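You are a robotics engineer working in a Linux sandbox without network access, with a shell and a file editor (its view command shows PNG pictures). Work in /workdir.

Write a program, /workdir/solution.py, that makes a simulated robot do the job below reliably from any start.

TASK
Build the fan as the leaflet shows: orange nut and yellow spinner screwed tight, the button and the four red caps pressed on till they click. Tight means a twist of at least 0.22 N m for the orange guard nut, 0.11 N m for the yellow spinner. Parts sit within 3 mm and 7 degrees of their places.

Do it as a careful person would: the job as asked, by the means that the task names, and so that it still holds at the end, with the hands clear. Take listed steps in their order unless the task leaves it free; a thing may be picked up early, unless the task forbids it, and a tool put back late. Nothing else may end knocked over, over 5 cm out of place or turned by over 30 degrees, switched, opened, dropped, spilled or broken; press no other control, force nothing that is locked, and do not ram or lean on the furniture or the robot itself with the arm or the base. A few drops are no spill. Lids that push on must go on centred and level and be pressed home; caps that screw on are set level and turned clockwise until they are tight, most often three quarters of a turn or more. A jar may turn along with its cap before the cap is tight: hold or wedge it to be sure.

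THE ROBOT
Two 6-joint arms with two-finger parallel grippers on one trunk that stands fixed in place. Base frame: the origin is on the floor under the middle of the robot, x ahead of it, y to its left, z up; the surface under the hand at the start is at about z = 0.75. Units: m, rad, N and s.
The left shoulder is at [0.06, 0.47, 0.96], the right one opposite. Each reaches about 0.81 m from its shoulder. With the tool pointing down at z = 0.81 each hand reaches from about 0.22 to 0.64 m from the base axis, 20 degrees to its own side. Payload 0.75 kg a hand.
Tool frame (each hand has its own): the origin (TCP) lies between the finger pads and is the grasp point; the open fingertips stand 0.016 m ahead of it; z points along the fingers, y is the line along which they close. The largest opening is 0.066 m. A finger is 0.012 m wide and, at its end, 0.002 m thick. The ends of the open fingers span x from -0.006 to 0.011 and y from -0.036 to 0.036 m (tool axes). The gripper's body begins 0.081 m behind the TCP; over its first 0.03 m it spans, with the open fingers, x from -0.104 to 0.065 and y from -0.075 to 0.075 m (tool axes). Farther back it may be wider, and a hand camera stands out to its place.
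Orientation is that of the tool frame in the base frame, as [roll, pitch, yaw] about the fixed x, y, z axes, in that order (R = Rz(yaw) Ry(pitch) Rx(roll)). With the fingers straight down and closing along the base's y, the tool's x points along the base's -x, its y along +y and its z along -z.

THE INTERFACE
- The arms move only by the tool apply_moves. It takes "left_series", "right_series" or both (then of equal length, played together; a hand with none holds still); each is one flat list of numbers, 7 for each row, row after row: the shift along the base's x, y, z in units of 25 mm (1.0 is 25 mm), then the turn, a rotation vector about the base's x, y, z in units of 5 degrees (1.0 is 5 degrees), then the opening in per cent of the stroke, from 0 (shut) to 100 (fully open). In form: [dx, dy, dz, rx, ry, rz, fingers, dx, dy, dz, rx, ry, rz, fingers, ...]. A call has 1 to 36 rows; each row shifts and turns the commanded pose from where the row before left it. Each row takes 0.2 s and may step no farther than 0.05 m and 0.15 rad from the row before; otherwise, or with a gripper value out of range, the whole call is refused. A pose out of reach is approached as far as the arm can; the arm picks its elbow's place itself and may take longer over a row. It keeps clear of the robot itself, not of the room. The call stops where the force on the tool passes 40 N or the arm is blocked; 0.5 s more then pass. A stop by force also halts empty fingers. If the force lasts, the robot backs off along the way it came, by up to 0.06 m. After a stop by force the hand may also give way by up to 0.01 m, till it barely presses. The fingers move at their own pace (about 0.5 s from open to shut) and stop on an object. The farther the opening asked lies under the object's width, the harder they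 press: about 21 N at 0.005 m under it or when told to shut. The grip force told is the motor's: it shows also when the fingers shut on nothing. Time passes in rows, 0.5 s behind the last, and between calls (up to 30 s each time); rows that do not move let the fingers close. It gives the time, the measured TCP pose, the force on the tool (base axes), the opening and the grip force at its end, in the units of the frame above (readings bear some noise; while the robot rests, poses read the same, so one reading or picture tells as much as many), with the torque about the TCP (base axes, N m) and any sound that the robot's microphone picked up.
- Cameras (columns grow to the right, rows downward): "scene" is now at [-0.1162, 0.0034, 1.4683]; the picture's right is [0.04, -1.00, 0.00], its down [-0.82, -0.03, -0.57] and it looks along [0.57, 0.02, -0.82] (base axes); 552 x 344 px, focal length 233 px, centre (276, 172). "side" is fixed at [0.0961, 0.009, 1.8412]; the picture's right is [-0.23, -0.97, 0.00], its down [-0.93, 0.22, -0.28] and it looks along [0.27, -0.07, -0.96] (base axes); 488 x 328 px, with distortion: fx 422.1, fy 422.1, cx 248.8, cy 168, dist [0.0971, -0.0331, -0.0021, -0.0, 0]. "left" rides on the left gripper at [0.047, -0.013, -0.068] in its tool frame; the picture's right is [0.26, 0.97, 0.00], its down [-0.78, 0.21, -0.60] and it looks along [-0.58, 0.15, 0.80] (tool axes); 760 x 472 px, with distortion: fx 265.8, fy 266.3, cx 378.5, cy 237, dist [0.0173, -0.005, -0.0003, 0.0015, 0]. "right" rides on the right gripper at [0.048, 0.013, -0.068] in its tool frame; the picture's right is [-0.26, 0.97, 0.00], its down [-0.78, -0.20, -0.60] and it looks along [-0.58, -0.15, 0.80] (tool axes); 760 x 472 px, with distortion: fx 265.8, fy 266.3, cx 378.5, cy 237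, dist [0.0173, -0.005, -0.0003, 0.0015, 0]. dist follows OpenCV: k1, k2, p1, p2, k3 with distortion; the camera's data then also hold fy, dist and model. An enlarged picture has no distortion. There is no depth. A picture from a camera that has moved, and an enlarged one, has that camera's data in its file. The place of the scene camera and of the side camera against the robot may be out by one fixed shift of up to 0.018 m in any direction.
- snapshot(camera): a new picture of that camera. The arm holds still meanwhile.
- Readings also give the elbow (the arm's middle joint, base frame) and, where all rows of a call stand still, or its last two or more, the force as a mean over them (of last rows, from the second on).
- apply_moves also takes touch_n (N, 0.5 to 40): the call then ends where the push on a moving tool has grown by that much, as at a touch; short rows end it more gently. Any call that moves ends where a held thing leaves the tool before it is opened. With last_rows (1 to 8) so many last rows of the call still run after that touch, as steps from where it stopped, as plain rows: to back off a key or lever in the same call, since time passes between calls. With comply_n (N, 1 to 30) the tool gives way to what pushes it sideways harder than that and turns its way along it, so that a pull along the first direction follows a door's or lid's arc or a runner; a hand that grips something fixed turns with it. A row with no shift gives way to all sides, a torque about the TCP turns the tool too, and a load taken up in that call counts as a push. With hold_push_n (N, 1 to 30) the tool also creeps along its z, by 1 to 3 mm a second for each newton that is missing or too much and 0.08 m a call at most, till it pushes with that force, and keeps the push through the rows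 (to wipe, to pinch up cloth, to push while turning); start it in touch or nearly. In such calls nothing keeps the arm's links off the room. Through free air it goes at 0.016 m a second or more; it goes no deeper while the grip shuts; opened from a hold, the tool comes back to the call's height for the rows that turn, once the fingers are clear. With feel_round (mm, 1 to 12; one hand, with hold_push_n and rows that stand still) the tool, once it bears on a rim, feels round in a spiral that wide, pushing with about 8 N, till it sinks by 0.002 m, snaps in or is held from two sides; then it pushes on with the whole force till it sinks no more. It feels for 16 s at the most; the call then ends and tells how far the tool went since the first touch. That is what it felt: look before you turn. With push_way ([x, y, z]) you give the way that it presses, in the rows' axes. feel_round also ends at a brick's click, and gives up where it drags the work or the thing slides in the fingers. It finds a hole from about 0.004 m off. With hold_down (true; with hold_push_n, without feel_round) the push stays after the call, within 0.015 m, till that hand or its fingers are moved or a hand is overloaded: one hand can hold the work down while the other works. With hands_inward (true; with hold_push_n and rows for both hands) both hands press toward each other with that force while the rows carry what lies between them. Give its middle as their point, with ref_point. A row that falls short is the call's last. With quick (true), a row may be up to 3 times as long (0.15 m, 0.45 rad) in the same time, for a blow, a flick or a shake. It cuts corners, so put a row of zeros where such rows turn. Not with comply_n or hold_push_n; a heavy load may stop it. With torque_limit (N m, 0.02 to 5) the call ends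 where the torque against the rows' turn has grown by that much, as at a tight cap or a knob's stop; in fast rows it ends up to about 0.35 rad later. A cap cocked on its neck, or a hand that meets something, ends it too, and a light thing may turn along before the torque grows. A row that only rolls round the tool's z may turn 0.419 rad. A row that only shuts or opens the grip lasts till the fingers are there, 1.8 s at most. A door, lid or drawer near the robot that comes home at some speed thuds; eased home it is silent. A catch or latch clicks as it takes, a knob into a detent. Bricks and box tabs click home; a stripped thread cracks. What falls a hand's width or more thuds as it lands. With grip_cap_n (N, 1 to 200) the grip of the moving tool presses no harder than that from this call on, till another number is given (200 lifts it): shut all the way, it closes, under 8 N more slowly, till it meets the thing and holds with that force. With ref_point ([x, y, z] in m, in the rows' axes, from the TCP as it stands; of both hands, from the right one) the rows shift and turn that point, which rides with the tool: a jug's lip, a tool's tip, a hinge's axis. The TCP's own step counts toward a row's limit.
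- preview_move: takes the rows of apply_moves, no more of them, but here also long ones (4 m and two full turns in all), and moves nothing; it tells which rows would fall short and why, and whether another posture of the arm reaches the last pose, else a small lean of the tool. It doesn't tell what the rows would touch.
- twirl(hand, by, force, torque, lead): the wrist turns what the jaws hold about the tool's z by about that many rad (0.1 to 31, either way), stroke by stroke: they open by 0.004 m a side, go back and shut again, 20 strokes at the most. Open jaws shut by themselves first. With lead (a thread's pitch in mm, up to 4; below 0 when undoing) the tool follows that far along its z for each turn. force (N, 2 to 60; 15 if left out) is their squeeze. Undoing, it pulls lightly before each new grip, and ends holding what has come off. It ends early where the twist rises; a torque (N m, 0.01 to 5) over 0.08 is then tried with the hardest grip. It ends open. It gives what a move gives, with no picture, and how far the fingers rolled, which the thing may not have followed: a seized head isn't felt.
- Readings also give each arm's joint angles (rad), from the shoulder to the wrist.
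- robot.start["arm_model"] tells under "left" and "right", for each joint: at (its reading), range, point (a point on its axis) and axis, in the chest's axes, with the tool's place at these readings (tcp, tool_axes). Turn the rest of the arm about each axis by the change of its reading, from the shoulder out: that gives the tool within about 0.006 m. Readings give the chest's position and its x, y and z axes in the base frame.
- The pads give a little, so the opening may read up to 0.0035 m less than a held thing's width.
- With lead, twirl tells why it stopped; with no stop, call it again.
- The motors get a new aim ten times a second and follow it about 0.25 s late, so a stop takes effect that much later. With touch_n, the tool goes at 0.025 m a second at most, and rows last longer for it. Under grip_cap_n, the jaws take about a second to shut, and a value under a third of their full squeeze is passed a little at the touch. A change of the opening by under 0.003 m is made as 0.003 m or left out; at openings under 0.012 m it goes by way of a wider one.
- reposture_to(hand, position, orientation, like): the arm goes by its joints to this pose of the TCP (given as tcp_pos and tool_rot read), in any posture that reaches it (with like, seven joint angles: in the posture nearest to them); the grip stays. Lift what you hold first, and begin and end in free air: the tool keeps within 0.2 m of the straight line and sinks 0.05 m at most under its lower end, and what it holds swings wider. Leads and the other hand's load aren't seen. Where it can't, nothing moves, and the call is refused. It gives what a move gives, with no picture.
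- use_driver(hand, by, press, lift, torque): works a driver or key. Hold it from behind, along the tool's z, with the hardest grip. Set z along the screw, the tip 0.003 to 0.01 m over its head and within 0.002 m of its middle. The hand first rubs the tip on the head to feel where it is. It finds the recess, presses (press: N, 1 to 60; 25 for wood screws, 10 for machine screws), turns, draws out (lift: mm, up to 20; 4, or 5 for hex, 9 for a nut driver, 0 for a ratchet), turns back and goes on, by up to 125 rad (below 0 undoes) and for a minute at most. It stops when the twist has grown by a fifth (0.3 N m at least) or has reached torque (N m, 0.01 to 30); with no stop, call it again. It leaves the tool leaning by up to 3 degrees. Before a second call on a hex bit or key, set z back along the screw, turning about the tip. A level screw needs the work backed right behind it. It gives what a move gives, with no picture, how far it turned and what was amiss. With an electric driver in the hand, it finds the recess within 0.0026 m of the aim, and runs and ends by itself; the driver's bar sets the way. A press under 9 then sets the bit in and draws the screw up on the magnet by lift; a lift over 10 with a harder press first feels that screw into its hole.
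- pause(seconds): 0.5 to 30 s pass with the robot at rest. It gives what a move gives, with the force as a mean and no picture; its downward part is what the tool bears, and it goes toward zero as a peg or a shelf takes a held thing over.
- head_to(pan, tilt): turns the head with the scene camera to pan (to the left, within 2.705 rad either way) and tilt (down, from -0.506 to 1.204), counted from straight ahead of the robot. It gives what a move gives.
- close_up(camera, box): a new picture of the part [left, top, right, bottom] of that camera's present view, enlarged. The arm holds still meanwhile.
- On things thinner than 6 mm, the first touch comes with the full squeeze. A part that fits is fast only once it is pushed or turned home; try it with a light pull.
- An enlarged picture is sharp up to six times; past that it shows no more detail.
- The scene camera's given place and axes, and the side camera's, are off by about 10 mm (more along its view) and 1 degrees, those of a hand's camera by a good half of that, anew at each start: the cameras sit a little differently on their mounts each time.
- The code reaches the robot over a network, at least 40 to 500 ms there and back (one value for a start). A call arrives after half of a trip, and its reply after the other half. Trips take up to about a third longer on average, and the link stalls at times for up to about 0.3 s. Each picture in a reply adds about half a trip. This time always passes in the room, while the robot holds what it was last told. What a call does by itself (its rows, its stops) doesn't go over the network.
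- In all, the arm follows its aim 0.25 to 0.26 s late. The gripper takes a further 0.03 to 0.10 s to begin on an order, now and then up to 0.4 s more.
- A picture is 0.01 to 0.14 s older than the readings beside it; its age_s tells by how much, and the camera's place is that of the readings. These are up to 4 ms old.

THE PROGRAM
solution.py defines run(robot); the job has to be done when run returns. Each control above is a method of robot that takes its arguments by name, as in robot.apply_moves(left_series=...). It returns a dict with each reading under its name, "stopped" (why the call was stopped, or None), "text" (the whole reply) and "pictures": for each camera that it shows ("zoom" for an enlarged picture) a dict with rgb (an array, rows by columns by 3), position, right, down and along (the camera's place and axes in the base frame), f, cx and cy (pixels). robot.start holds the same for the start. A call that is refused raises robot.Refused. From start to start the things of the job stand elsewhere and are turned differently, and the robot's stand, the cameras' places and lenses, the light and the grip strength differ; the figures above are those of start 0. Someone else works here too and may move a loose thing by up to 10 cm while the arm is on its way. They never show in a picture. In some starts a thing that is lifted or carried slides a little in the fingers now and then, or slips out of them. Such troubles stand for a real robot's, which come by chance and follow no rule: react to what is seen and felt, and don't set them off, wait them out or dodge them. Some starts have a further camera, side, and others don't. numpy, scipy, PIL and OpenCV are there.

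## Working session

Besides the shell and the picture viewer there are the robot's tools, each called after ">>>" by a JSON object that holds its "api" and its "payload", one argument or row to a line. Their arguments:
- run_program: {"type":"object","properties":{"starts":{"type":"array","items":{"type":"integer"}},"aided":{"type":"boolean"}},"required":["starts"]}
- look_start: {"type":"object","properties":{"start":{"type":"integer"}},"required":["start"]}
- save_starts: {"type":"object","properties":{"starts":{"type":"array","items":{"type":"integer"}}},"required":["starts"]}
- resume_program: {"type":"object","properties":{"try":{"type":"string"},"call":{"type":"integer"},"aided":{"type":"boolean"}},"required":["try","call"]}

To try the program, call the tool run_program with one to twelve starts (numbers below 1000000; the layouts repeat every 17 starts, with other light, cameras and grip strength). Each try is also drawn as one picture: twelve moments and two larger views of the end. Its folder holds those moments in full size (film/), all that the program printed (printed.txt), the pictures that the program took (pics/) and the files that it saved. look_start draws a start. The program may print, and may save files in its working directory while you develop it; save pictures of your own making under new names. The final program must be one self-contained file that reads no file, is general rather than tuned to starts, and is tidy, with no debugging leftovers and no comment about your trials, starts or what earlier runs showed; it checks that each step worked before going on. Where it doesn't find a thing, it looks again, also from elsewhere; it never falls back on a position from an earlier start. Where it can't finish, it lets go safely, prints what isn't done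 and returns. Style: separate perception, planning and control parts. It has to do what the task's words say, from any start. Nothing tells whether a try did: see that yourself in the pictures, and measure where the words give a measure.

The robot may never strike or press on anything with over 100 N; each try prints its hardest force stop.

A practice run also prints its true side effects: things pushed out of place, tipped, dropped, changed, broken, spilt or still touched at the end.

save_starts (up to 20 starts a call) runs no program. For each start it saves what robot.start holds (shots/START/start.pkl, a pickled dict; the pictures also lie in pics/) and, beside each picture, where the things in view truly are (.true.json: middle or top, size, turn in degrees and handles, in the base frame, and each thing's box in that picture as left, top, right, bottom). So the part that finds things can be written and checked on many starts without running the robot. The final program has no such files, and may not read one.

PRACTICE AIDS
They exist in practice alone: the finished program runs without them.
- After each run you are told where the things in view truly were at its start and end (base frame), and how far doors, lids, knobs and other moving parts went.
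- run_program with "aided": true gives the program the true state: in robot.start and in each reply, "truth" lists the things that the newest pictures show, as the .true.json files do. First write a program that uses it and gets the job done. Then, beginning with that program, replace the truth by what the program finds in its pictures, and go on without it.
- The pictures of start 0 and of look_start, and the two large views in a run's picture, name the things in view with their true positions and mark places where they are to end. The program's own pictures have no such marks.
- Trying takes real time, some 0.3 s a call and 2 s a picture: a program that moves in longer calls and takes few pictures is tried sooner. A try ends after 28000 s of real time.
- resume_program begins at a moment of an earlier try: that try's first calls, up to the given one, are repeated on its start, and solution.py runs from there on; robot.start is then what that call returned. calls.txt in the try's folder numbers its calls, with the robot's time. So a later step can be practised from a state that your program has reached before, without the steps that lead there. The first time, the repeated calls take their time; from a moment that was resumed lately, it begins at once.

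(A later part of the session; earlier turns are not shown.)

```bash
cd /workdir; mkdir -p dev; cat > dev/lib0.py <<'EOF'
import numpy as np, pickle, cv2, time
from scipy.spatial.transform import Rotation as Rot
np.set_printoptions(precision=4, suppress=True, linewidth=200)
DOWN = np.array([[-1.,0,0],[0,1,0],[0,0,-1]])
def Rz(a): return Rot.from_euler('z',a).as_matrix()
def Ry(a): return Rot.from_euler('y',a).as_matrix()
def Rx(a): return Rot.from_euler('x',a).as_matrix()
class Bot:
    def __init__(s, robot):
        s.r=robot; s.last=robot.start; s.log=[]; s.open={'left':100.,'right':100.}
    def pose(s,h):
        return np.array(s.last[h+'_tcp_pos']), Rot.from_euler('xyz',s.last[h+'_tool_rot']).as_matrix()
    def call(s,name,**k):
        r=getattr(s.r,name)(**k)
        if 'left_tcp_pos' in r: s.last=r
        s.log.append((name,k,r))
        return r
    def rows(s,h,dp,rv,op=None,step=0.03,rstep=0.14,n=None):
        if op is not None: s.open[h]=op
        n=n or max(1,int(np.ceil(max(np.linalg.norm(dp)/step,np.linalg.norm(rv)/rstep))))
        return [list(np.array(dp)/n/0.025)+list(np.degrees(rv)/n/5)+[s.open[h]] for i in range(n)]
    def move(s,h,rows,**k):
        r=None
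        for i in range(0,len(rows),36):
            r=s.call('apply_moves',**{h+'_series':[float(x) for row in rows[i:i+36] for x in row]},**k)
            if r['stopped']: print('STOP',r['stopped']); break
        return r
    def goto(s,h,p,R=None,op=None,**k):
        p0,R0=s.pose(h)
        rv=Rot.from_matrix(R@R0.T).as_rotvec() if R is not None else np.zeros(3)
        r=s.move(h,s.rows(h,np.array(p)-p0,rv,op),**k)
        p1,R1=s.pose(h)
        print(h,'goto',np.array(p),'err',(p1-p)*1000,'rot',np.degrees(Rot.from_matrix(R1@R.T).as_rotvec()) if R is not None else '', 't',r['time_s'],'pics',list(r.get('pictures',{})))
        return r
    def save(s,name='log.pkl'):
        pickle.dump((s.r.start,s.log),open(name,'wb'))
EOF
cat > dev/e1.py <<'EOF'
def run(robot):
    b=Bot(robot)
    print([m for m in dir(robot) if not m.startswith('_')])
    r=b.goto('left',[0.3,0.33,1.05],DOWN); print(r['text']); print(r.keys())
    r=b.goto('right',[0.3,-0.35,1.05],DOWN)
    r=b.call('close_up',camera='scene',box=[230,40,345,135]); print(r['text'], r.keys())
    # look at the leaflet with right hand
    b.goto('right',[0.50,-0.02,1.05],Ry(-0.45)@DOWN)
    r=b.call('snapshot',camera='right'); print(r['text'], r.keys())
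    b.goto('right',[0.50,-0.02,1.05],Ry(-0.45)@DOWN)
    r=b.call('pause',seconds=0.5); print(r['text'], r.keys())
    r=b.call('snapshot',camera='right')
    for box in ([150,0,400,155],[350,0,600,155],[150,100,400,255],[350,100,600,255]):
        r=b.call('close_up',camera='right',box=box); print({k:(v if k!='rgb' else v.shape) for k,v in r['pictures']['zoom'].items()})
    b.save()
EOF
cat dev/lib0.py dev/e1.py > solution.py
```

```text
(no output)
```

>>> {"api": "run_program", "payload": {
  "starts": [0],
  "aided": true
}}

```text
start 0: the program ran to its end; ended at 13 s after 12 calls; force stops 0; side effects: none; picture: runs/003_start0/film.png
truly, at the start (base frame, m): fan foot with motor middle [0.523, -0.029, 0.835], turned -69.0 degrees; rear guard middle [0.5, 0.31, 0.785], turned -90.0 degrees; blue propeller middle [0.37, 0.165, 0.771], turned -90.0 degrees; front guard middle [0.471, -0.379, 0.785], turned -17.0 degrees; black push button middle [0.455, -0.199, 0.766], turned 150.0 degrees; orange guard nut middle [0.57, -0.19, 0.764], turned 85.0 degrees; yellow spinner middle [0.291, -0.168, 0.768], turned 87.0 degrees; red guard cap middle [0.275, -0.148, 0.758], turned 86.0 degrees; red guard cap middle [0.311, -0.371, 0.766], turned 111.0 degrees; red guard cap middle [0.39, -0.234, 0.766], turned 35.0 degrees; red guard cap middle [0.314, -0.29, 0.766], turned 68.0 degrees; fan parts board middle [0.445, 0.01, 0.754], turned -90.0 degrees; desk fan leaflet middle [0.766, 0.008, 0.883], turned -95.0 degrees
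truly, at the end (base frame, m): fan foot with motor middle [0.523, -0.029, 0.835], turned -69.0 degrees; rear guard middle [0.5, 0.31, 0.785], turned -90.0 degrees; blue propeller middle [0.37, 0.165, 0.771], turned -90.0 degrees; front guard middle [0.471, -0.379, 0.785], turned -17.0 degrees; black push button middle [0.455, -0.199, 0.766], turned 150.0 degrees; orange guard nut middle [0.57, -0.19, 0.764], turned 85.0 degrees; yellow spinner middle [0.291, -0.168, 0.768], turned 87.0 degrees; red guard cap middle [0.275, -0.148, 0.758], turned 86.0 degrees; red guard cap middle [0.311, -0.371, 0.766], turned 111.0 degrees; red guard cap middle [0.39, -0.234, 0.766], turned 35.0 degrees; red guard cap middle [0.314, -0.29, 0.766], turned 68.0 degrees; fan parts board middle [0.445, 0.01, 0.754], turned -90.0 degrees; desk fan leaflet middle [0.766, 0.008, 0.883], turned -95.0 degrees
truly, parts that move: clothes peg jaw turns from 0 (shut) to 18 (open) degrees: -0 at the start, -0 to -0 on the way, -0 at the end
] err [-15.9 -27.8  -9.5] rot [-0.085   2.4637  0.0533] t 8.4 pics []
taken dict_keys(['stopped', 'text', 'taken', 'truth', 'pictures'])
right goto [ 0.5  -0.02  1.05] err [-15.9 -27.8  -9.4] rot [-0.085   2.4637  0.0533] t 9.8 pics []
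time_s: 11.1
left_tcp_pos: [0.2991, 0.3293, 1.0569]
left_tool_rot: [-3.133, 0.0, -3.137]
left_ft_force: [3.7, -3.1, 1.3]
left_mean force: [4.06, -3.33, 1.62]
left_torque: [-0.02, -0.11, 0.1]
left_opening: 0.0661
left_finger_force: 0.1
left_joint angles: [0.527, -0.272, 0.0, 1.869, 0.009, 1.539, 0.531]
left_elbow: [0.0399, 0.4821, 1.2651]
right_tcp_pos: [0.484, -0.0477, 1.0406]
right_tool_rot: [-3.14, 0.409, -3.14]
right_ft_force: [-3.0, -3.8, 0.2]
right_mean force: [-2.86, -3.43, 0.35]
right_torque: [0.19, -0.01, -0.06]
right_opening: 0.0661
right_finger_force: 0.1
right_joint angles: [0.887, 0.904, 0.0, 0.234, -0.316, 1.728, 0.791]
right_elbow: [0.233, -0.2591, 1.098]
chest position: [0.0, 0.0002, 0.96]
chest axes: [[1.0, 0.0, 0.0], [0.0, 1.0, 0.0], [0.0, 0.0, 1.0]]
head pan, tilt: [0.037, 0.962] dict_keys(['stopped', 'text', 'time_s', 'left_tcp_pos', 'left_tool_rot', 'left_ft_force', 'left_mean force', 'left_torque', 'left_opening', 'left_finger_force', 'left_joint angles', 'left_elbow', 'right_tcp_pos', 'right_tool_rot', 'right_ft_force', 'right_mean force', 'right_torque', 'right_opening', 'right_finger_force', 'right_joint angles', 'right_elbow', 'chest position', 'chest axes', 'head pan, tilt', 'truth', 'pictures'])
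{'position': array([ 0.4136, -0.0352,  1.0843]), 'right': array([0.2333, 0.9672, 0.1005]), 'down': array([ 0.4754, -0.2036,  0.8559]), 'along': array([ 0.8483, -0.1518, -0.5073]), 'f': 813.3, 'cx': 694.4, 'cy': 718.1, 'age_s': 0.039, 'rgb': (473, 760, 3)}
{'position': array([ 0.4136, -0.0352,  1.0844]), 'right': array([0.2332, 0.9672, 0.1006]), 'down': array([ 0.4754, -0.2037,  0.856 ]), 'along': array([ 0.8483, -0.1518, -0.5072]), 'f': 818.1, 'cx': 87.8, 'cy': 720.5, 'age_s': 0.041, 'rgb': (473, 760, 3)}
{'position': array([ 0.4136, -0.0352,  1.0844]), 'right': array([0.2332, 0.9672, 0.1006]), 'down': array([ 0.4753, -0.2037,  0.856 ]), 'along': array([ 0.8483, -0.1517, -0.5072]), 'f': 812.5, 'cx': 694.1, 'cy': 416.7, 'age_s': 0.043, 'rgb': (473, 760, 3)}
{'position': array([ 0.4136, -0.0351,  1.0844]), 'right': array([0.2331, 0.9673, 0.1007]), 'down': array([ 0.4753, -0.2037,  0.856 ]), 'along': array([ 0.8484, -0.1517, -0.5071]), 'f': 815.2, 'cx': 88.4, 'cy': 417.3, 'age_s': 0.022, 'rgb': (473, 760, 3)}
```

```bash
cd /workdir; ls -R runs/003_start0; cat runs/003_start0/calls.txt | cut -c1-200; head -c 3500 runs/003_start0/printed.txt
```

```text
runs/003_start0:
calls.txt
film
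film.png
log.pkl
pics
printed.txt
solution.py

runs/003_start0/film:
00_0s.png
01_0s.png
02_0s.png
03_8s.png
04_8s.png
05_8s.png
06_8s.png
07_8s.png
08_8s.png
09_13s.png
10_13s.png
11_13s.png

runs/003_start0/pics:
000_left.json
000_left.png
000_right.json
000_right.png
000_scene.json
000_scene.png
000_side.json
000_side.png
003_zoom.json
003_zoom.png
006_right.json
006_right.png
009_right.json
009_right.png
010_zoom.json
010_zoom.png
011_zoom.json
011_zoom.png
012_zoom.json
012_zoom.png
013_zoom.json
013_zoom.png
1 3.1 s apply_moves
2 4.6 s apply_moves
3 4.8 s close_up
4 8.4 s apply_moves
5 8.7 s snapshot
6 9.8 s apply_moves
7 11.1 s pause
8 11.3 s snapshot
9 11.7 s close_up
10 12.1 s close_up
11 12.4 s close_up
12 12.8 s close_up
['Refused', 'start']
left goto [0.3  0.33 1.05] err [ 0.3 -1.4  7.5] rot [-0.4921 -0.1157  0.2626] t 3.1 pics []
time_s: 3.1
left_tcp_pos: [0.3003, 0.3286, 1.0575]
left_tool_rot: [-3.133, 0.002, -3.137]
left_ft_force: [5.4, -2.9, 2.8]
left_torque: [-0.03, -0.14, 0.11]
left_opening: 0.0661
left_finger_force: 0.0
left_joint angles: [0.527, -0.269, 0.0, 1.866, 0.007, 1.539, 0.532]
left_elbow: [0.041, 0.4812, 1.2651]
right_tcp_pos: [0.3393, -0.2446, 1.0723]
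right_tool_rot: [-3.128, -0.014, -3.138]
right_ft_force: [-0.4, -0.4, -1.9]
right_torque: [0.12, -0.02, 0.09]
right_opening: 0.0661
right_finger_force: 0.1
right_joint angles: [0.681, 0.012, 0.0, 1.515, -0.002, 1.634, 0.675]
right_elbow: [0.1089, -0.4299, 1.2589]
left joints allow a turn about the tool's z of: [3.491, -2.443]
chest position: [0.0, 0.0002, 0.96]
chest axes: [[1.0, 0.0, 0.0], [0.0, 1.0, 0.0], [0.0, 0.0, 1.0]]
head pan, tilt: [0.037, 0.962]
dict_keys(['stopped', 'text', 'time_s', 'left_tcp_pos', 'left_tool_rot', 'left_ft_force', 'left_torque', 'left_opening', 'left_finger_force', 'left_joint angles', 'left_elbow', 'right_tcp_pos', 'right_tool_rot', 'right_ft_force', 'right_torque', 'right_opening', 'right_finger_force', 'right_joint angles', 'right_elbow', "left joints allow a turn about the tool's z of", 'chest position', 'chest axes', 'head pan, tilt', 'truth', 'pictures'])
right goto [ 0.3  -0.35  1.05] err [0.2 2.4 2.8] rot [0.034 0.    0.034] t 4.6 pics []
3.62 times; it has an f, cx and cy of its own dict_keys(['stopped', 'text', '3.62 times; it has an f, cx and cy of its own', 'truth', 'pictures'])
right goto [ 0.5  -0.02  1.05] err [-15.9 -27.8  -9.5] rot [-0.085   2.4637  0.0533] t 8.4 pics []
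taken dict_keys(['stopped', 'text', 'taken', 'truth', 'pictures'])
right goto [ 0.5  -0.02  1.05] err [-15.9 -27.8  -9.4] rot [-0.085   2.4637  0.0533] t 9.8 pics []
time_s: 11.1
left_tcp_pos: [0.2991, 0.3293, 1.0569]
left_tool_rot: [-3.133, 0.0, -3.137]
left_ft_force: [3.7, -3.1, 1.3]
left_mean force: [4.06, -3.33, 1.62]
left_torque: [-0.02, -0.11, 0.1]
left_opening: 0.0661
left_finger_force: 0.1
left_joint angles: [0.527, -0.272, 0.0, 1.869, 0.009, 1.539, 0.531]
left_elbow: [0.0399, 0.4821, 1.2651]
right_tcp_pos: [0.484, -0.0477, 1.0406]
right_tool_rot: [-3.14, 0.409, -3.14]
right_ft_force: [-3.0, -3.8, 0.2]
right_mean force: [-2.86, -3.43, 0.35]
right_torque: [0.19, -0.01, -0.06]
right_opening: 0.0661
right_finger_force: 0.1
right_joint angles: [0.887, 0.904, 0.0, 0.234, -0.316, 1.728, 0.791]
right_elbow: [0.233, -0.2591, 1.098]
chest position: [0.0, 0.0002, 0.96]
chest axes: [[1.0, 0.0, 0.0], [0.0, 1.0, 0.0], [0.0, 0.0, 1.0]]
head pan, tilt: [0.037, 0.962] dict_keys(['stopped', 'text', 'time_s', 'left_tcp_pos', 'left_tool_rot', 'left_ft_force', 'left_mean force', 'left_torque', 'left_opening', 'left_finger_force', 'left_joint angles', 'left_elbow', 'right_tcp_pos', 'right_tool_rot', 'right_ft_force', 'right_mean force', 'right_torque', 'right_opening', 'right_finger_force', 'right_joint angles', 'right_elbow', 'chest position', 'chest axes', 'head pan, tilt', 'truth', 'pictures'])
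{'position': array([ 0.4136, -0.0352,  1.0843]), 'right': array([0.2333, 0.9672, 0.1005]), 'down': array([ 0.4754, -0.2036,  0.8559]), 'along': array([ 0.8483, -0.1518, -0.5073]), 'f': 813.3, 'cx': 694.4, 'cy': 718.1, 'age_s': 0.039, 'rgb': (473, 760, 3)}
{'position': array([ 0.4136, -0.0352,  1.0844]), 'right': array([0.2332, 0.9672, 0.1006]), 'down': array([ 0.4754, -0.2037,  0.856 ]), 'along'
```

View /workdir/runs/003_start0/pics/003_zoom.png

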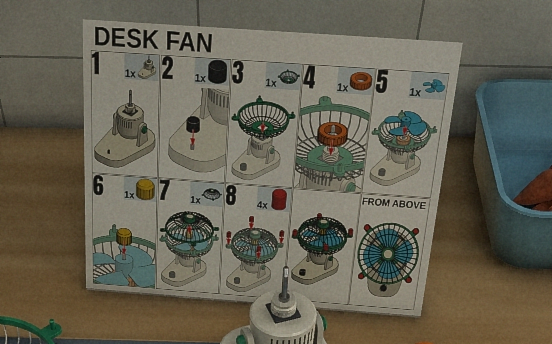

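View /workdir/runs/003_start0/pics/009_right.png

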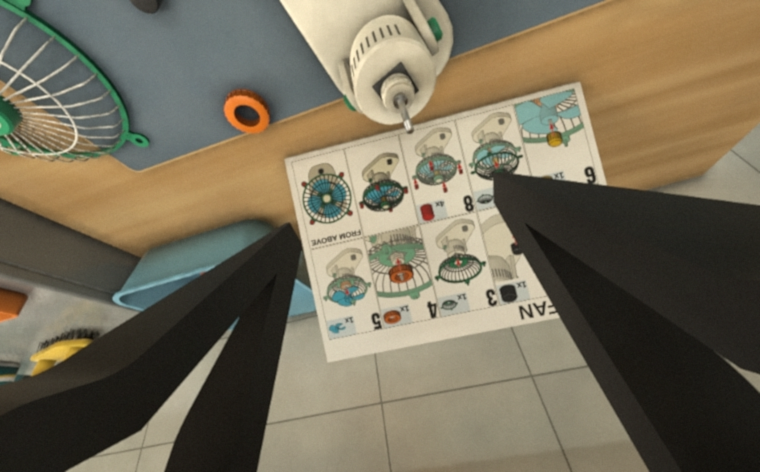

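```bash
cd /workdir; cat > dev/e2.py <<'EOF'
def box_at(pic,P,size):
    v=np.array(P)-pic['position']
    z=v@pic['along']; u=pic['cx']+pic['f']*(v@pic['right'])/z; w=pic['cy']+pic['f']*(v@pic['down'])/z
    h=pic['f']*size/z/2
    H,W=pic['rgb'].shape[:2]
    return [int(max(0,u-h*W/H)),int(max(0,w-h)),int(min(W,u+h*W/H)),int(min(H,w+h))]
def run(robot):
    b=Bot(robot)
    r=b.goto('left',[0.3,0.33,1.05],DOWN)
    r=b.goto('right',[0.3,-0.35,1.05],DOWN)
    for box in ([240,52,290,84],[265,54,315,86],[290,56,340,88],[240,84,290,116],[265,86,315,118],[290,88,340,120],[265,115,315,147],[265,135,315,167]):
        r=b.call('close_up',camera='scene',box=box)
    b.goto('right',[0.60,-0.06,1.02],Rz(0.5)@Ry(-0.8)@DOWN)
    r=b.call('snapshot',camera='right')
    pic=r['pictures']['right']
    for z in (0.93,0.83):
      for y in (0.16,0.08,0,-0.08,-0.16):
        try: b.call('close_up',camera='right',box=box_at(pic,[0.766+(z-0.883)*0.5,y+0.008,z],0.13))
        except robot.Refused as e: print(e)
    b.save()
EOF
cat dev/lib0.py dev/e2.py > solution.py
```

```text
(no output)
```

>>> {"api": "run_program", "payload": {
  "starts": [0],
  "aided": true
}}

```text
start 0: the program ran to its end; ended at 16 s after 22 calls; force stops 0; side effects: none; picture: runs/004_start0/film.png
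truly, at the start (base frame, m): fan foot with motor middle [0.523, -0.029, 0.835], turned -69.0 degrees; rear guard middle [0.5, 0.31, 0.785], turned -90.0 degrees; blue propeller middle [0.37, 0.165, 0.771], turned -90.0 degrees; front guard middle [0.471, -0.379, 0.785], turned -17.0 degrees; black push button middle [0.455, -0.199, 0.766], turned 150.0 degrees; orange guard nut middle [0.57, -0.19, 0.764], turned 85.0 degrees; yellow spinner middle [0.291, -0.168, 0.768], turned 87.0 degrees; red guard cap middle [0.275, -0.148, 0.758], turned 86.0 degrees; red guard cap middle [0.311, -0.371, 0.766], turned 111.0 degrees; red guard cap middle [0.39, -0.234, 0.766], turned 35.0 degrees; red guard cap middle [0.314, -0.29, 0.766], turned 68.0 degrees; fan parts board middle [0.445, 0.01, 0.754], turned -90.0 degrees; desk fan leaflet middle [0.766, 0.008, 0.883], turned -95.0 degrees
truly, at the end (base frame, m): fan foot with motor middle [0.523, -0.029, 0.835], turned -69.0 degrees; rear guard middle [0.5, 0.31, 0.785], turned -90.0 degrees; blue propeller middle [0.37, 0.165, 0.771], turned -90.0 degrees; front guard middle [0.471, -0.379, 0.785], turned -17.0 degrees; black push button middle [0.455, -0.199, 0.766], turned 150.0 degrees; orange guard nut middle [0.57, -0.19, 0.764], turned 85.0 degrees; yellow spinner middle [0.291, -0.168, 0.768], turned 87.0 degrees; red guard cap middle [0.275, -0.148, 0.758], turned 86.0 degrees; red guard cap middle [0.311, -0.371, 0.766], turned 111.0 degrees; red guard cap middle [0.39, -0.234, 0.766], turned 35.0 degrees; red guard cap middle [0.314, -0.29, 0.766], turned 68.0 degrees; desk fan leaflet middle [0.766, 0.008, 0.883], turned -95.0 degrees; fan parts board middle [0.445, 0.01, 0.754], turned -90.0 degrees
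truly, parts that move: clothes peg jaw turns from 0 (shut) to 18 (open) degrees: -0 at the start, -0 to -0 on the way, -0 at the end
left goto [0.3  0.33 1.05] err [ 0.3 -1.4  7.5] rot [-0.4921 -0.1157  0.2626] t 3.1 pics []
right goto [ 0.3  -0.35  1.05] err [0.2 2.4 2.8] rot [0.034 0.    0.034] t 4.6 pics []
right goto [ 0.6  -0.06  1.02] err [ -2.8  -5.7 -14.2] rot [-0.0439  1.4082 -0.0196] t 11.2 pics []
```

```bash
cd /workdir; cat > dev/mont.py <<'EOF'
import sys,cv2,numpy as np,os
# usage: mont.py out cols scale rot files...
out,cols,scale,rot=sys.argv[1],int(sys.argv[2]),float(sys.argv[3]),int(sys.argv[4])
ims=[]
for f in sys.argv[5:]:
    im=cv2.imread(f)
    if rot: im=im[::-1,::-1].copy()
    im=cv2.resize(im,None,fx=scale,fy=scale,interpolation=cv2.INTER_CUBIC if scale>1 else cv2.INTER_AREA)
    cv2.putText(im,os.path.basename(f)[:-4],(5,15),0,0.5,(0,255,255),1)
    ims.append(im)
H=max(i.shape[0] for i in ims); W=max(i.shape[1] for i in ims)
rows=(len(ims)+cols-1)//cols
M=np.zeros((rows*H,cols*W,3),np.uint8)
for k,i in enumerate(ims): M[k//cols*H:k//cols*H+i.shape[0],k%cols*W:k%cols*W+i.shape[1]]=i
cv2.imwrite(out,M)
EOF
ls runs/004_start0/pics/*.png; python3 dev/mont.py tmp/m.png 3 1.15 0 runs/004_start0/pics/00[3-9]_zoom.png runs/004_start0/pics/010_zoom.png
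```

```text
runs/004_start0/pics/000_left.png
runs/004_start0/pics/000_right.png
runs/004_start0/pics/000_scene.png
runs/004_start0/pics/000_side.png
runs/004_start0/pics/003_zoom.png
runs/004_start0/pics/004_zoom.png
runs/004_start0/pics/006_zoom.png
runs/004_start0/pics/007_zoom.png
runs/004_start0/pics/008_zoom.png
runs/004_start0/pics/009_zoom.png
runs/004_start0/pics/010_zoom.png
runs/004_start0/pics/011_zoom.png
runs/004_start0/pics/014_right.png
runs/004_start0/pics/015_zoom.png
runs/004_start0/pics/016_zoom.png
runs/004_start0/pics/017_zoom.png
runs/004_start0/pics/018_zoom.png
runs/004_start0/pics/019_zoom.png
runs/004_start0/pics/020_zoom.png
runs/004_start0/pics/021_zoom.png
runs/004_start0/pics/022_zoom.png
runs/004_start0/pics/023_zoom.png
runs/004_start0/pics/024_zoom.png
```

View /workdir/tmp/m.png

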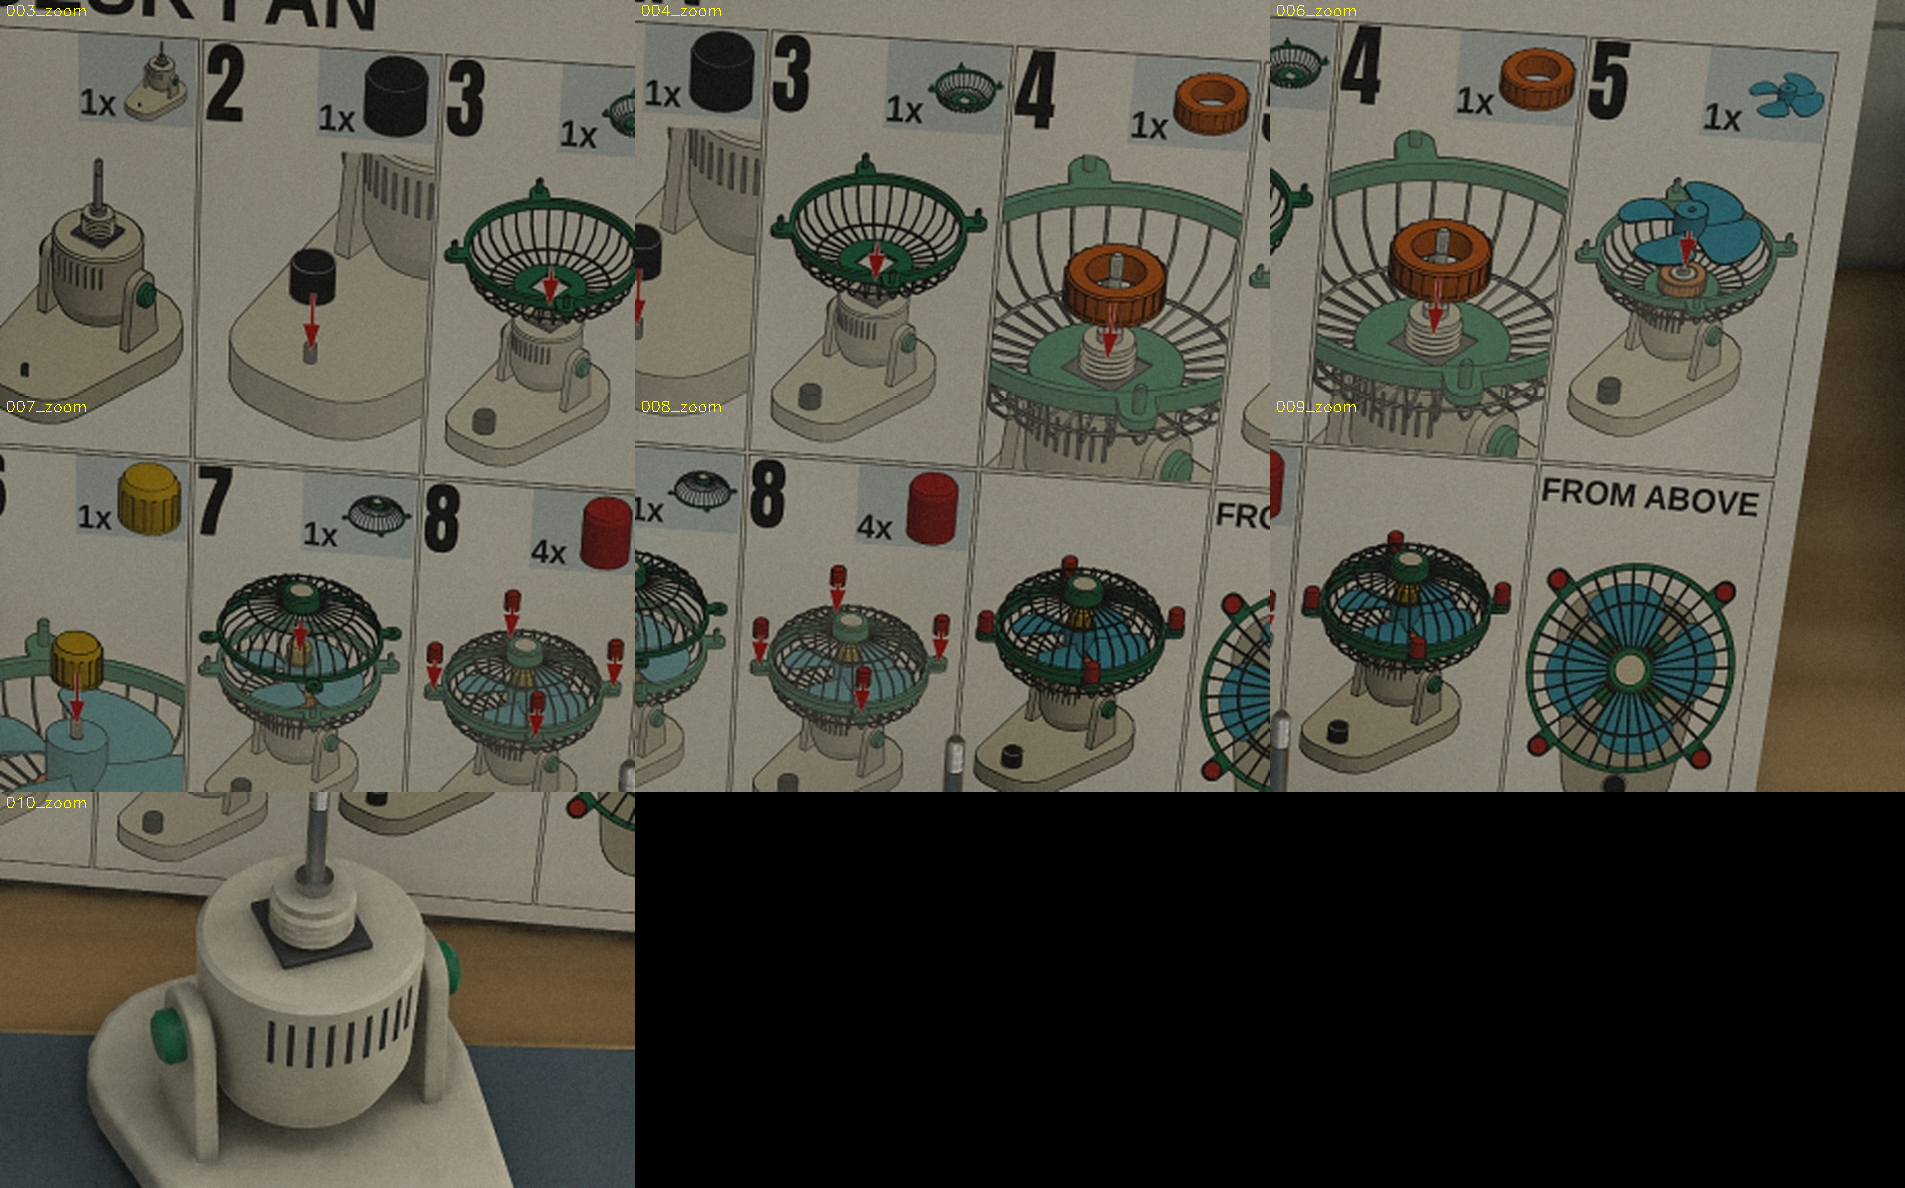

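```bash
cd /workdir; cat >> dev/lib0.py <<'EOF'
def box_at(pic,P,size):
    v=np.array(P)-pic['position']
    z=v@pic['along']; u=pic['cx']+pic['f']*(v@pic['right'])/z; w=pic['cy']+pic['f']*(v@pic['down'])/z
    h=pic['f']*size/z/2
    H,W=pic['rgb'].shape[:2]
    return [int(max(0,u-h*W/H)),int(max(0,w-h)),int(min(W,u+h*W/H)),int(min(H,w+h))]
EOF
cat > dev/e3.py <<'EOF'
def run(robot):
    b=Bot(robot)
    T={}
    for t in robot.start['truth']: T.setdefault(t['name'],[]).append(t)
    def c(n,i=0): return np.array(T[n][i]['centre'])
    r=b.goto('left',[0.3,0.33,1.05],DOWN)
    r=b.goto('right',[0.3,-0.35,1.05],DOWN)
    pic=b.call('snapshot',camera='scene')['pictures']['scene']
    for n,s in (('rear guard',.2),('blue propeller',.2),('front guard',.2),('fan foot with motor',.25),('orange guard nut',.2),('yellow spinner',.2)):
        b.call('close_up',camera='scene',box=box_at(pic,c(n),s))
    def look(h,P,s,d,R=DOWN,small=None):
        # camera straight above
        b.goto(h,P+np.array([0.047+d[0],d[1],d[2]]),R)
        pic=b.call('snapshot',camera=h)['pictures'][h]
        b.call('close_up',camera=h,box=box_at(pic,P,s))
        if small: b.call('close_up',camera=h,box=box_at(pic,P,small))
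    look('left',c('rear guard'),0.2,[0,0,0.15],small=0.08)
    look('left',c('blue propeller'),0.16,[0,0,0.12],small=0.06)
    r=b.goto('left',[0.3,0.33,1.05],DOWN)
    look('right',c('front guard'),0.2,[0,0,0.15],small=0.08)
    look('right',c('orange guard nut'),0.08,[-0.1,0,0.07])
    look('right',c('black push button'),0.06,[-0.07,0,0.05])
    look('right',c('yellow spinner'),0.08,[-0.04,0,0.06])
    look('right',c('red guard cap',0),0.06,[-0.04,0,0.06],R=Rz(0.7)@DOWN)
    look('right',c('red guard cap',0),0.06,[-0.08,0.04,0.06],R=Rz(-0.7)@DOWN)
    look('right',c('red guard cap',2),0.06,[-0.06,0,0.06])
    b.save()
EOF
cat dev/lib0.py dev/e3.py > solution.py
```

```text
(no output)
```

>>> {"api": "run_program", "payload": {
  "starts": [0],
  "aided": true
}}

```text
start 0: the program ran to its end; ended at 38 s after 40 calls; force stops 0; side effects: none; picture: runs/005_start0/film.png
truly, at the start (base frame, m): fan foot with motor middle [0.523, -0.029, 0.835], turned -69.0 degrees; rear guard middle [0.5, 0.31, 0.785], turned -90.0 degrees; blue propeller middle [0.37, 0.165, 0.771], turned -90.0 degrees; front guard middle [0.471, -0.379, 0.785], turned -17.0 degrees; black push button middle [0.455, -0.199, 0.766], turned 150.0 degrees; orange guard nut middle [0.57, -0.19, 0.764], turned 85.0 degrees; yellow spinner middle [0.291, -0.168, 0.768], turned 87.0 degrees; red guard cap middle [0.275, -0.148, 0.758], turned 86.0 degrees; red guard cap middle [0.311, -0.371, 0.766], turned 111.0 degrees; red guard cap middle [0.39, -0.234, 0.766], turned 35.0 degrees; red guard cap middle [0.314, -0.29, 0.766], turned 68.0 degrees; fan parts board middle [0.445, 0.01, 0.754], turned -90.0 degrees; desk fan leaflet middle [0.766, 0.008, 0.883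], turned -95.0 degrees
truly, at the end (base frame, m): fan foot with motor middle [0.523, -0.029, 0.835], turned -69.0 degrees; rear guard middle [0.5, 0.31, 0.785], turned -90.0 degrees; blue propeller middle [0.37, 0.165, 0.771], turned -90.0 degrees; front guard middle [0.471, -0.379, 0.785], turned -17.0 degrees; black push button middle [0.455, -0.199, 0.766], turned 150.0 degrees; orange guard nut middle [0.57, -0.19, 0.764], turned 85.0 degrees; yellow spinner middle [0.291, -0.168, 0.768], turned 87.0 degrees; red guard cap middle [0.275, -0.148, 0.758], turned 86.0 degrees; red guard cap middle [0.311, -0.371, 0.766], turned 111.0 degrees; red guard cap middle [0.39, -0.234, 0.766], turned 35.0 degrees; red guard cap middle [0.314, -0.29, 0.766], turned 68.0 degrees; fan parts board middle [0.445, 0.01, 0.754], turned -90.0 degrees
truly, parts that move: clothes peg jaw turns from 0 (shut) to 18 (open) degrees: -0 at the start, -0 to -0 on the way, -0 at the end; clothes peg jaw turns from 0 (shut) to 18 (open) degrees: -0 at the start, -0 to -0 on the way, -0 at the end; clothes peg jaw turns from 0 (shut) to 18 (open) degrees: -0 at the start, -0 to -0 on the way, -0 at the end; clothes peg jaw turns from 0 (shut) to 18 (open) degrees: -0 at the start, -0 to -0 on the way, -0 at the end
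left goto [0.3  0.33 1.05] err [ 0.3 -1.4  7.5] rot [-0.4921 -0.1157  0.2626] t 3.1 pics []
right goto [ 0.3  -0.35  1.05] err [0.2 2.4 2.8] rot [0.034 0.    0.034] t 4.6 pics []
left goto [0.547 0.31  0.935] err [-7.   0.  -4.1] rot [-0.4916  0.402  -0.2041] t 10.0 pics []
left goto [0.417 0.165 0.891] err [ 4.8  4.1 -6.7] rot [ 0.7799  0.3989 -0.3232] t 13.4 pics []
left goto [0.3  0.33 1.05] err [ 4.  -4.7 11.1] rot [-0.317  -0.8035  0.4901] t 17.1 pics []
right goto [ 0.518 -0.379  0.935] err [-2.8 -1.2 -2.4] rot [0.2054 0.5158 0.0903] t 19.7 pics []
right goto [ 0.517 -0.19   0.834] err [-1.6 -0.4 -3.5] rot [ 0.0237 -0.1145  0.3205] t 23.1 pics []
right goto [ 0.432 -0.199  0.816] err [ 2.4 -1.3 -3.6] rot [-0.6066  0.4015 -0.0891] t 25.2 pics []
right goto [ 0.298 -0.168  0.828] err [ 0.1 -0.3  4.9] rot [-0.2652 -0.6294 -0.3792] t 27.7 pics []
right goto [ 0.282 -0.148  0.818] err [-0.  -3.8  3.7] rot [ 0.678   0.9394 -0.4845] t 30.4 pics []
right goto [ 0.242 -0.108  0.818] err [ 2.4  0.6 -0.6] rot [-1.5049 -0.6892  1.1025] t 33.9 pics []
right goto [ 0.377 -0.234  0.826] err [-6.5  1.7 -5.6] rot [-0.1911  1.8923 -0.8899] t 36.9 pics []
```

```bash
cd /workdir; R=$(ls -d runs/*|tail -1); ls $R/pics/*zoom.png; Z=($R/pics/*zoom.png); python3 dev/mont.py tmp/m.png 3 1.15 0 ${Z[@]:0:6};  python3 dev/mont.py tmp/m2.png 2 1.0 0 ${Z[@]:6:6}; python3 dev/mont.py tmp/m3.png 3 0.7 1 ${Z[@]:12:6}
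```

```text
runs/005_start0/pics/004_zoom.png
runs/005_start0/pics/005_zoom.png
runs/005_start0/pics/006_zoom.png
runs/005_start0/pics/007_zoom.png
runs/005_start0/pics/008_zoom.png
runs/005_start0/pics/009_zoom.png
runs/005_start0/pics/013_zoom.png
runs/005_start0/pics/014_zoom.png
runs/005_start0/pics/017_zoom.png
runs/005_start0/pics/018_zoom.png
runs/005_start0/pics/023_zoom.png
runs/005_start0/pics/024_zoom.png
runs/005_start0/pics/028_zoom.png
runs/005_start0/pics/031_zoom.png
runs/005_start0/pics/034_zoom.png
runs/005_start0/pics/038_zoom.png
runs/005_start0/pics/042_zoom.png
runs/005_start0/pics/045_zoom.png
```

View /workdir/tmp/m.png

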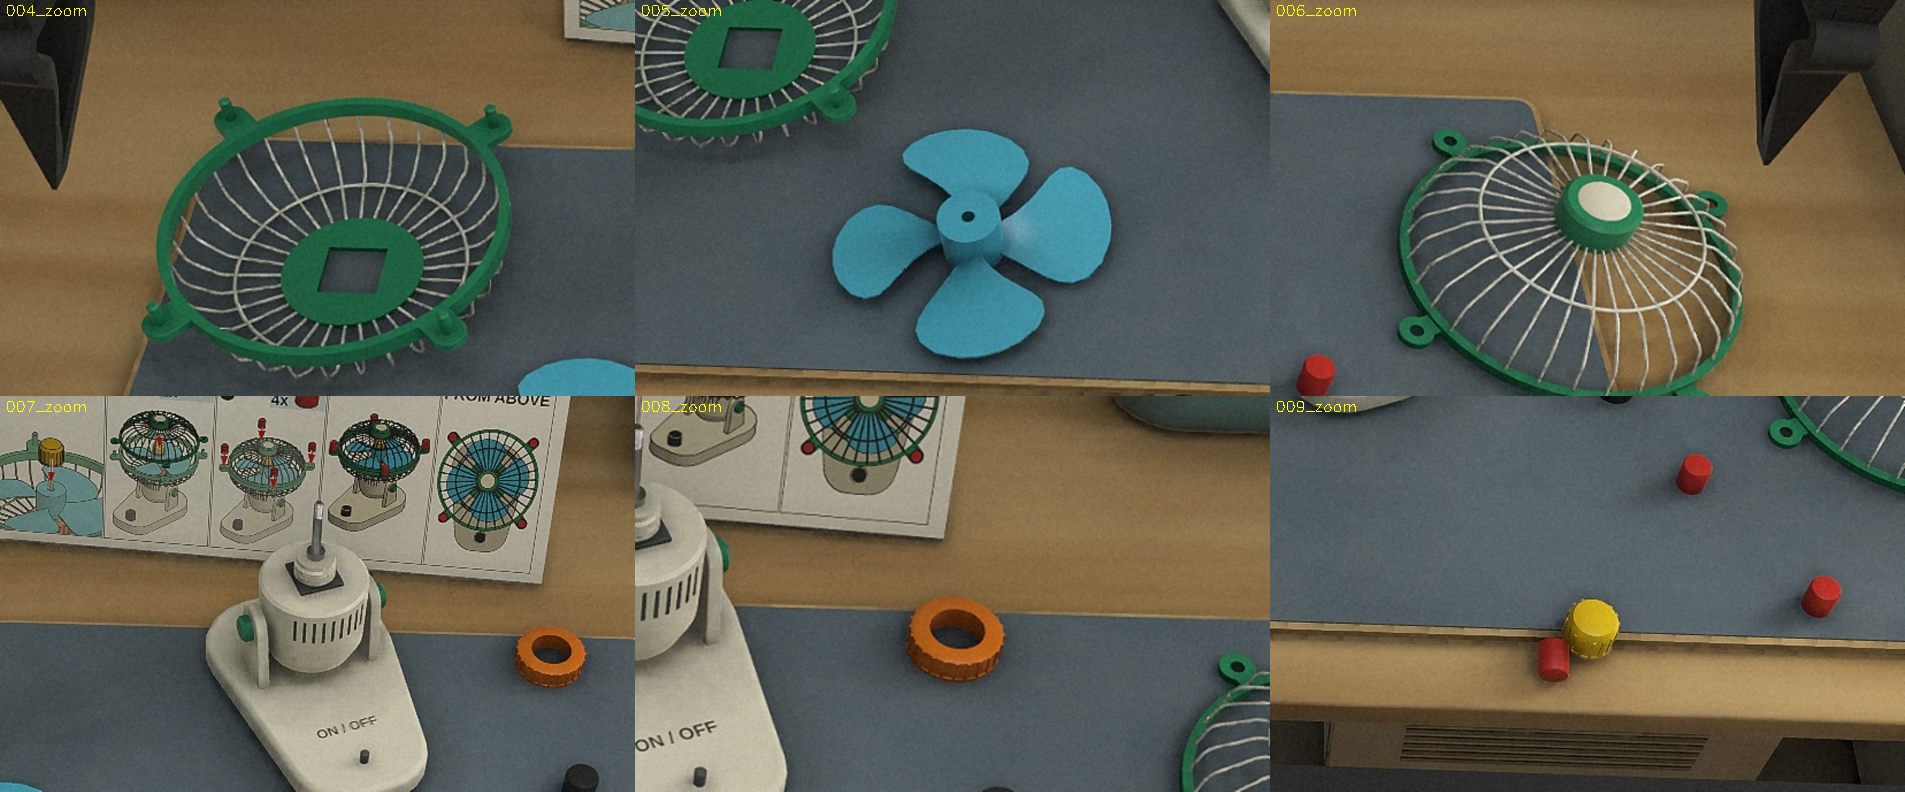

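View /workdir/tmp/m2.png

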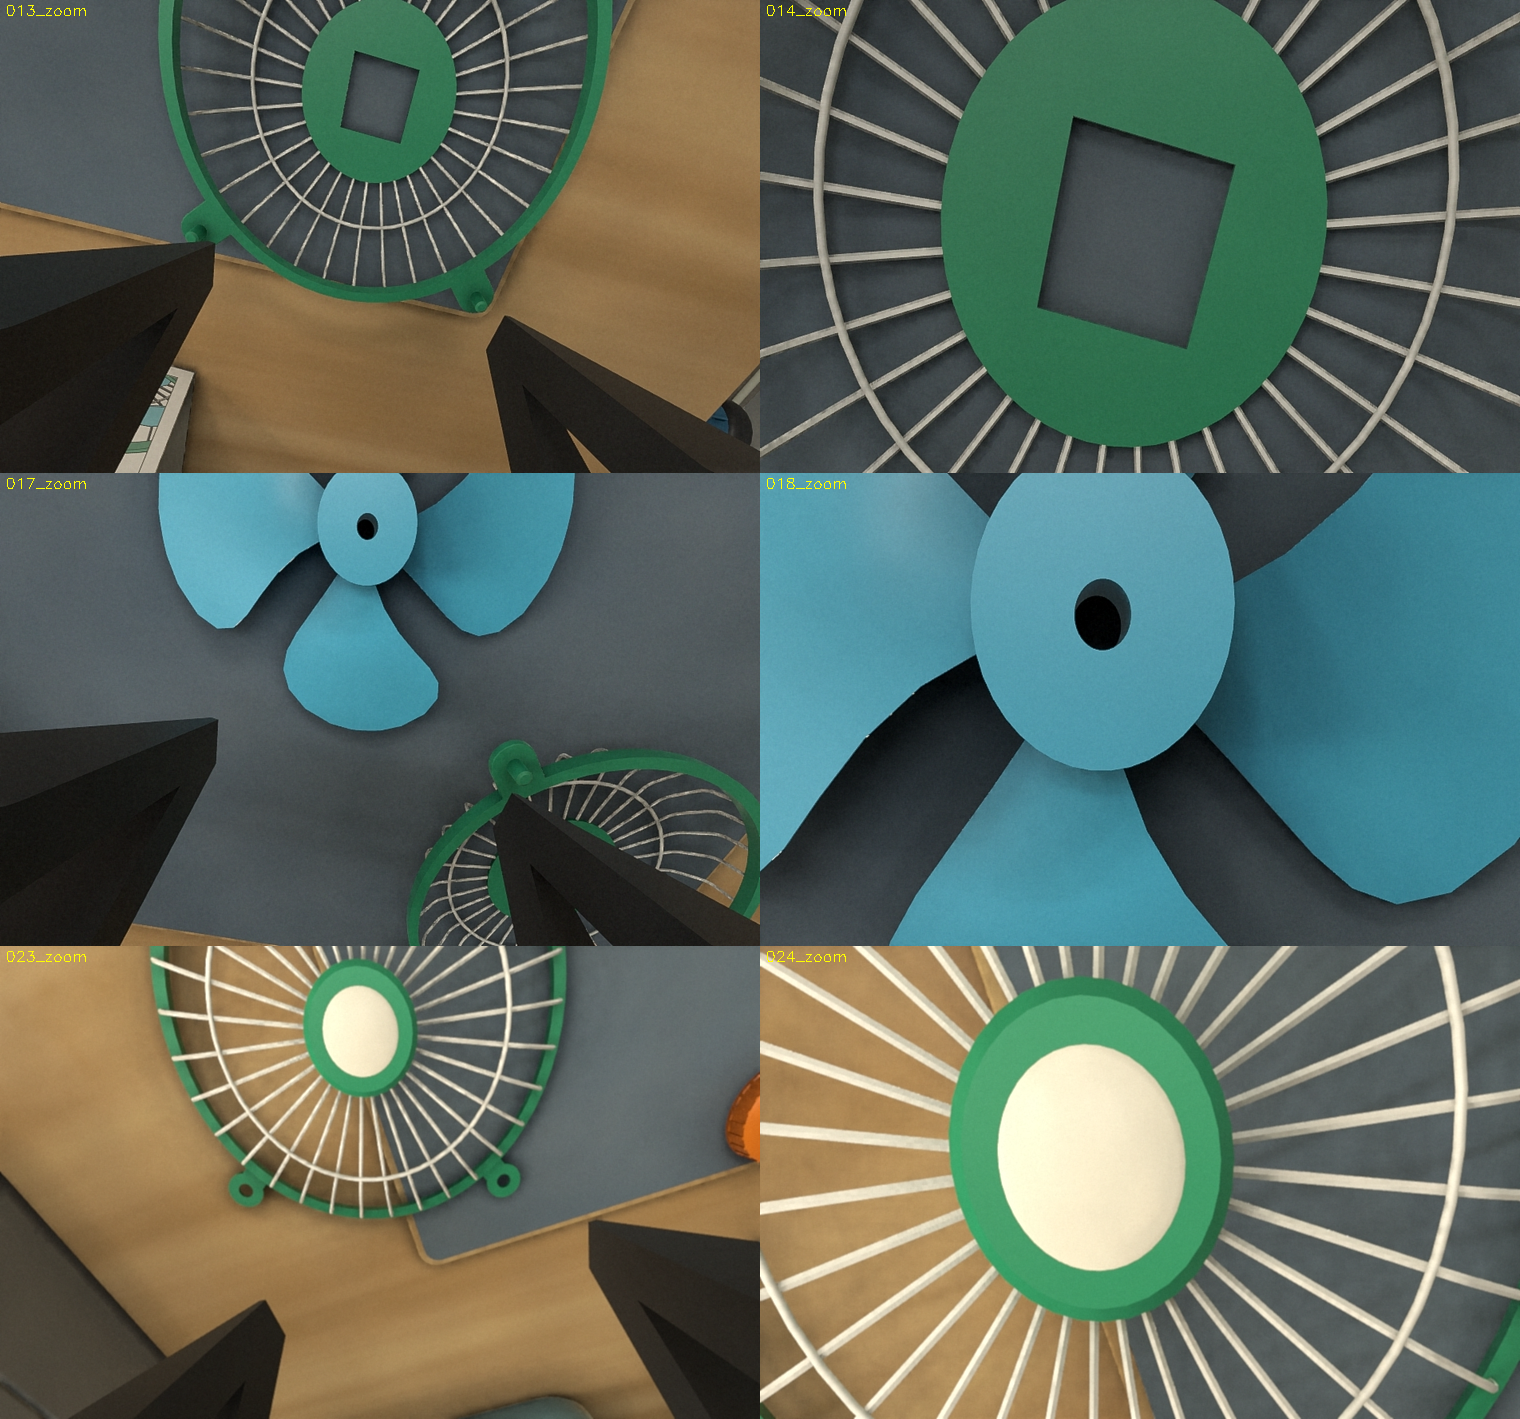

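View /workdir/tmp/m3.png

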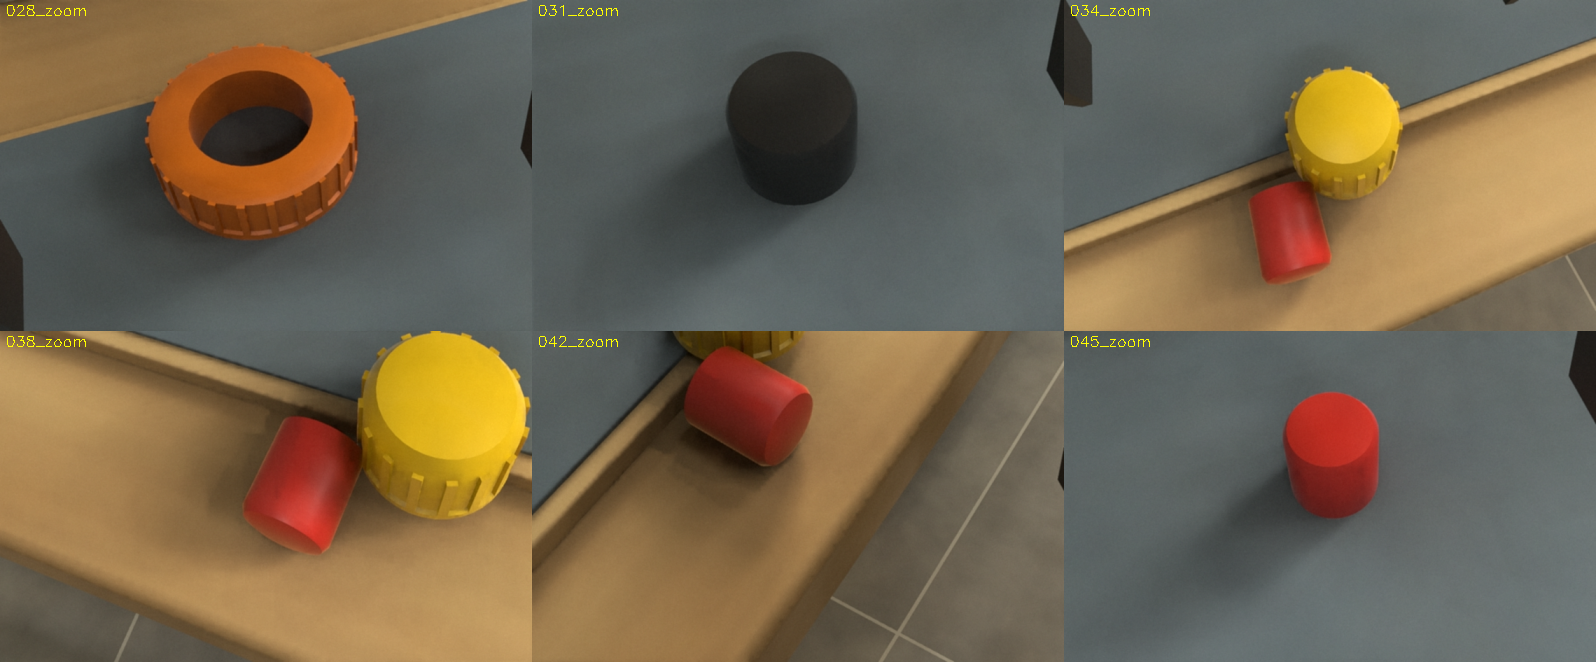

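```bash
cd /workdir; cat > dev/e4.py <<'EOF'
def run(robot):
    b=Bot(robot)
    h='right'
    r=b.goto('left',[0.3,0.33,1.05],DOWN)
    P=np.array([0.42,-0.15,0.95])
    for i in range(4): r=b.goto(h,P,DOWN)
    def rep(tag):
        p,R=b.pose(h); print(tag,np.round((p-P)*1000,1),np.round(np.degrees(Rot.from_matrix(R@DOWN.T).as_rotvec()),2),b.last[h+'_ft_force'],b.last['time_s'])
    for i in range(2):
        b.move(h,[[0]*6+[100]]); rep('zero')
    for ax in range(3):
        for sg in (1,-1):
            for i in range(7):
                d=np.zeros(3); d[ax]=sg*0.001
                b.move(h,b.rows(h,d,np.zeros(3))); rep(f'{ax} {sg}')
    b.call('pause',seconds=5); rep('pause')
    b.save()
EOF
cat dev/lib0.py dev/e4.py > solution.py
```

```text
(no output)
```

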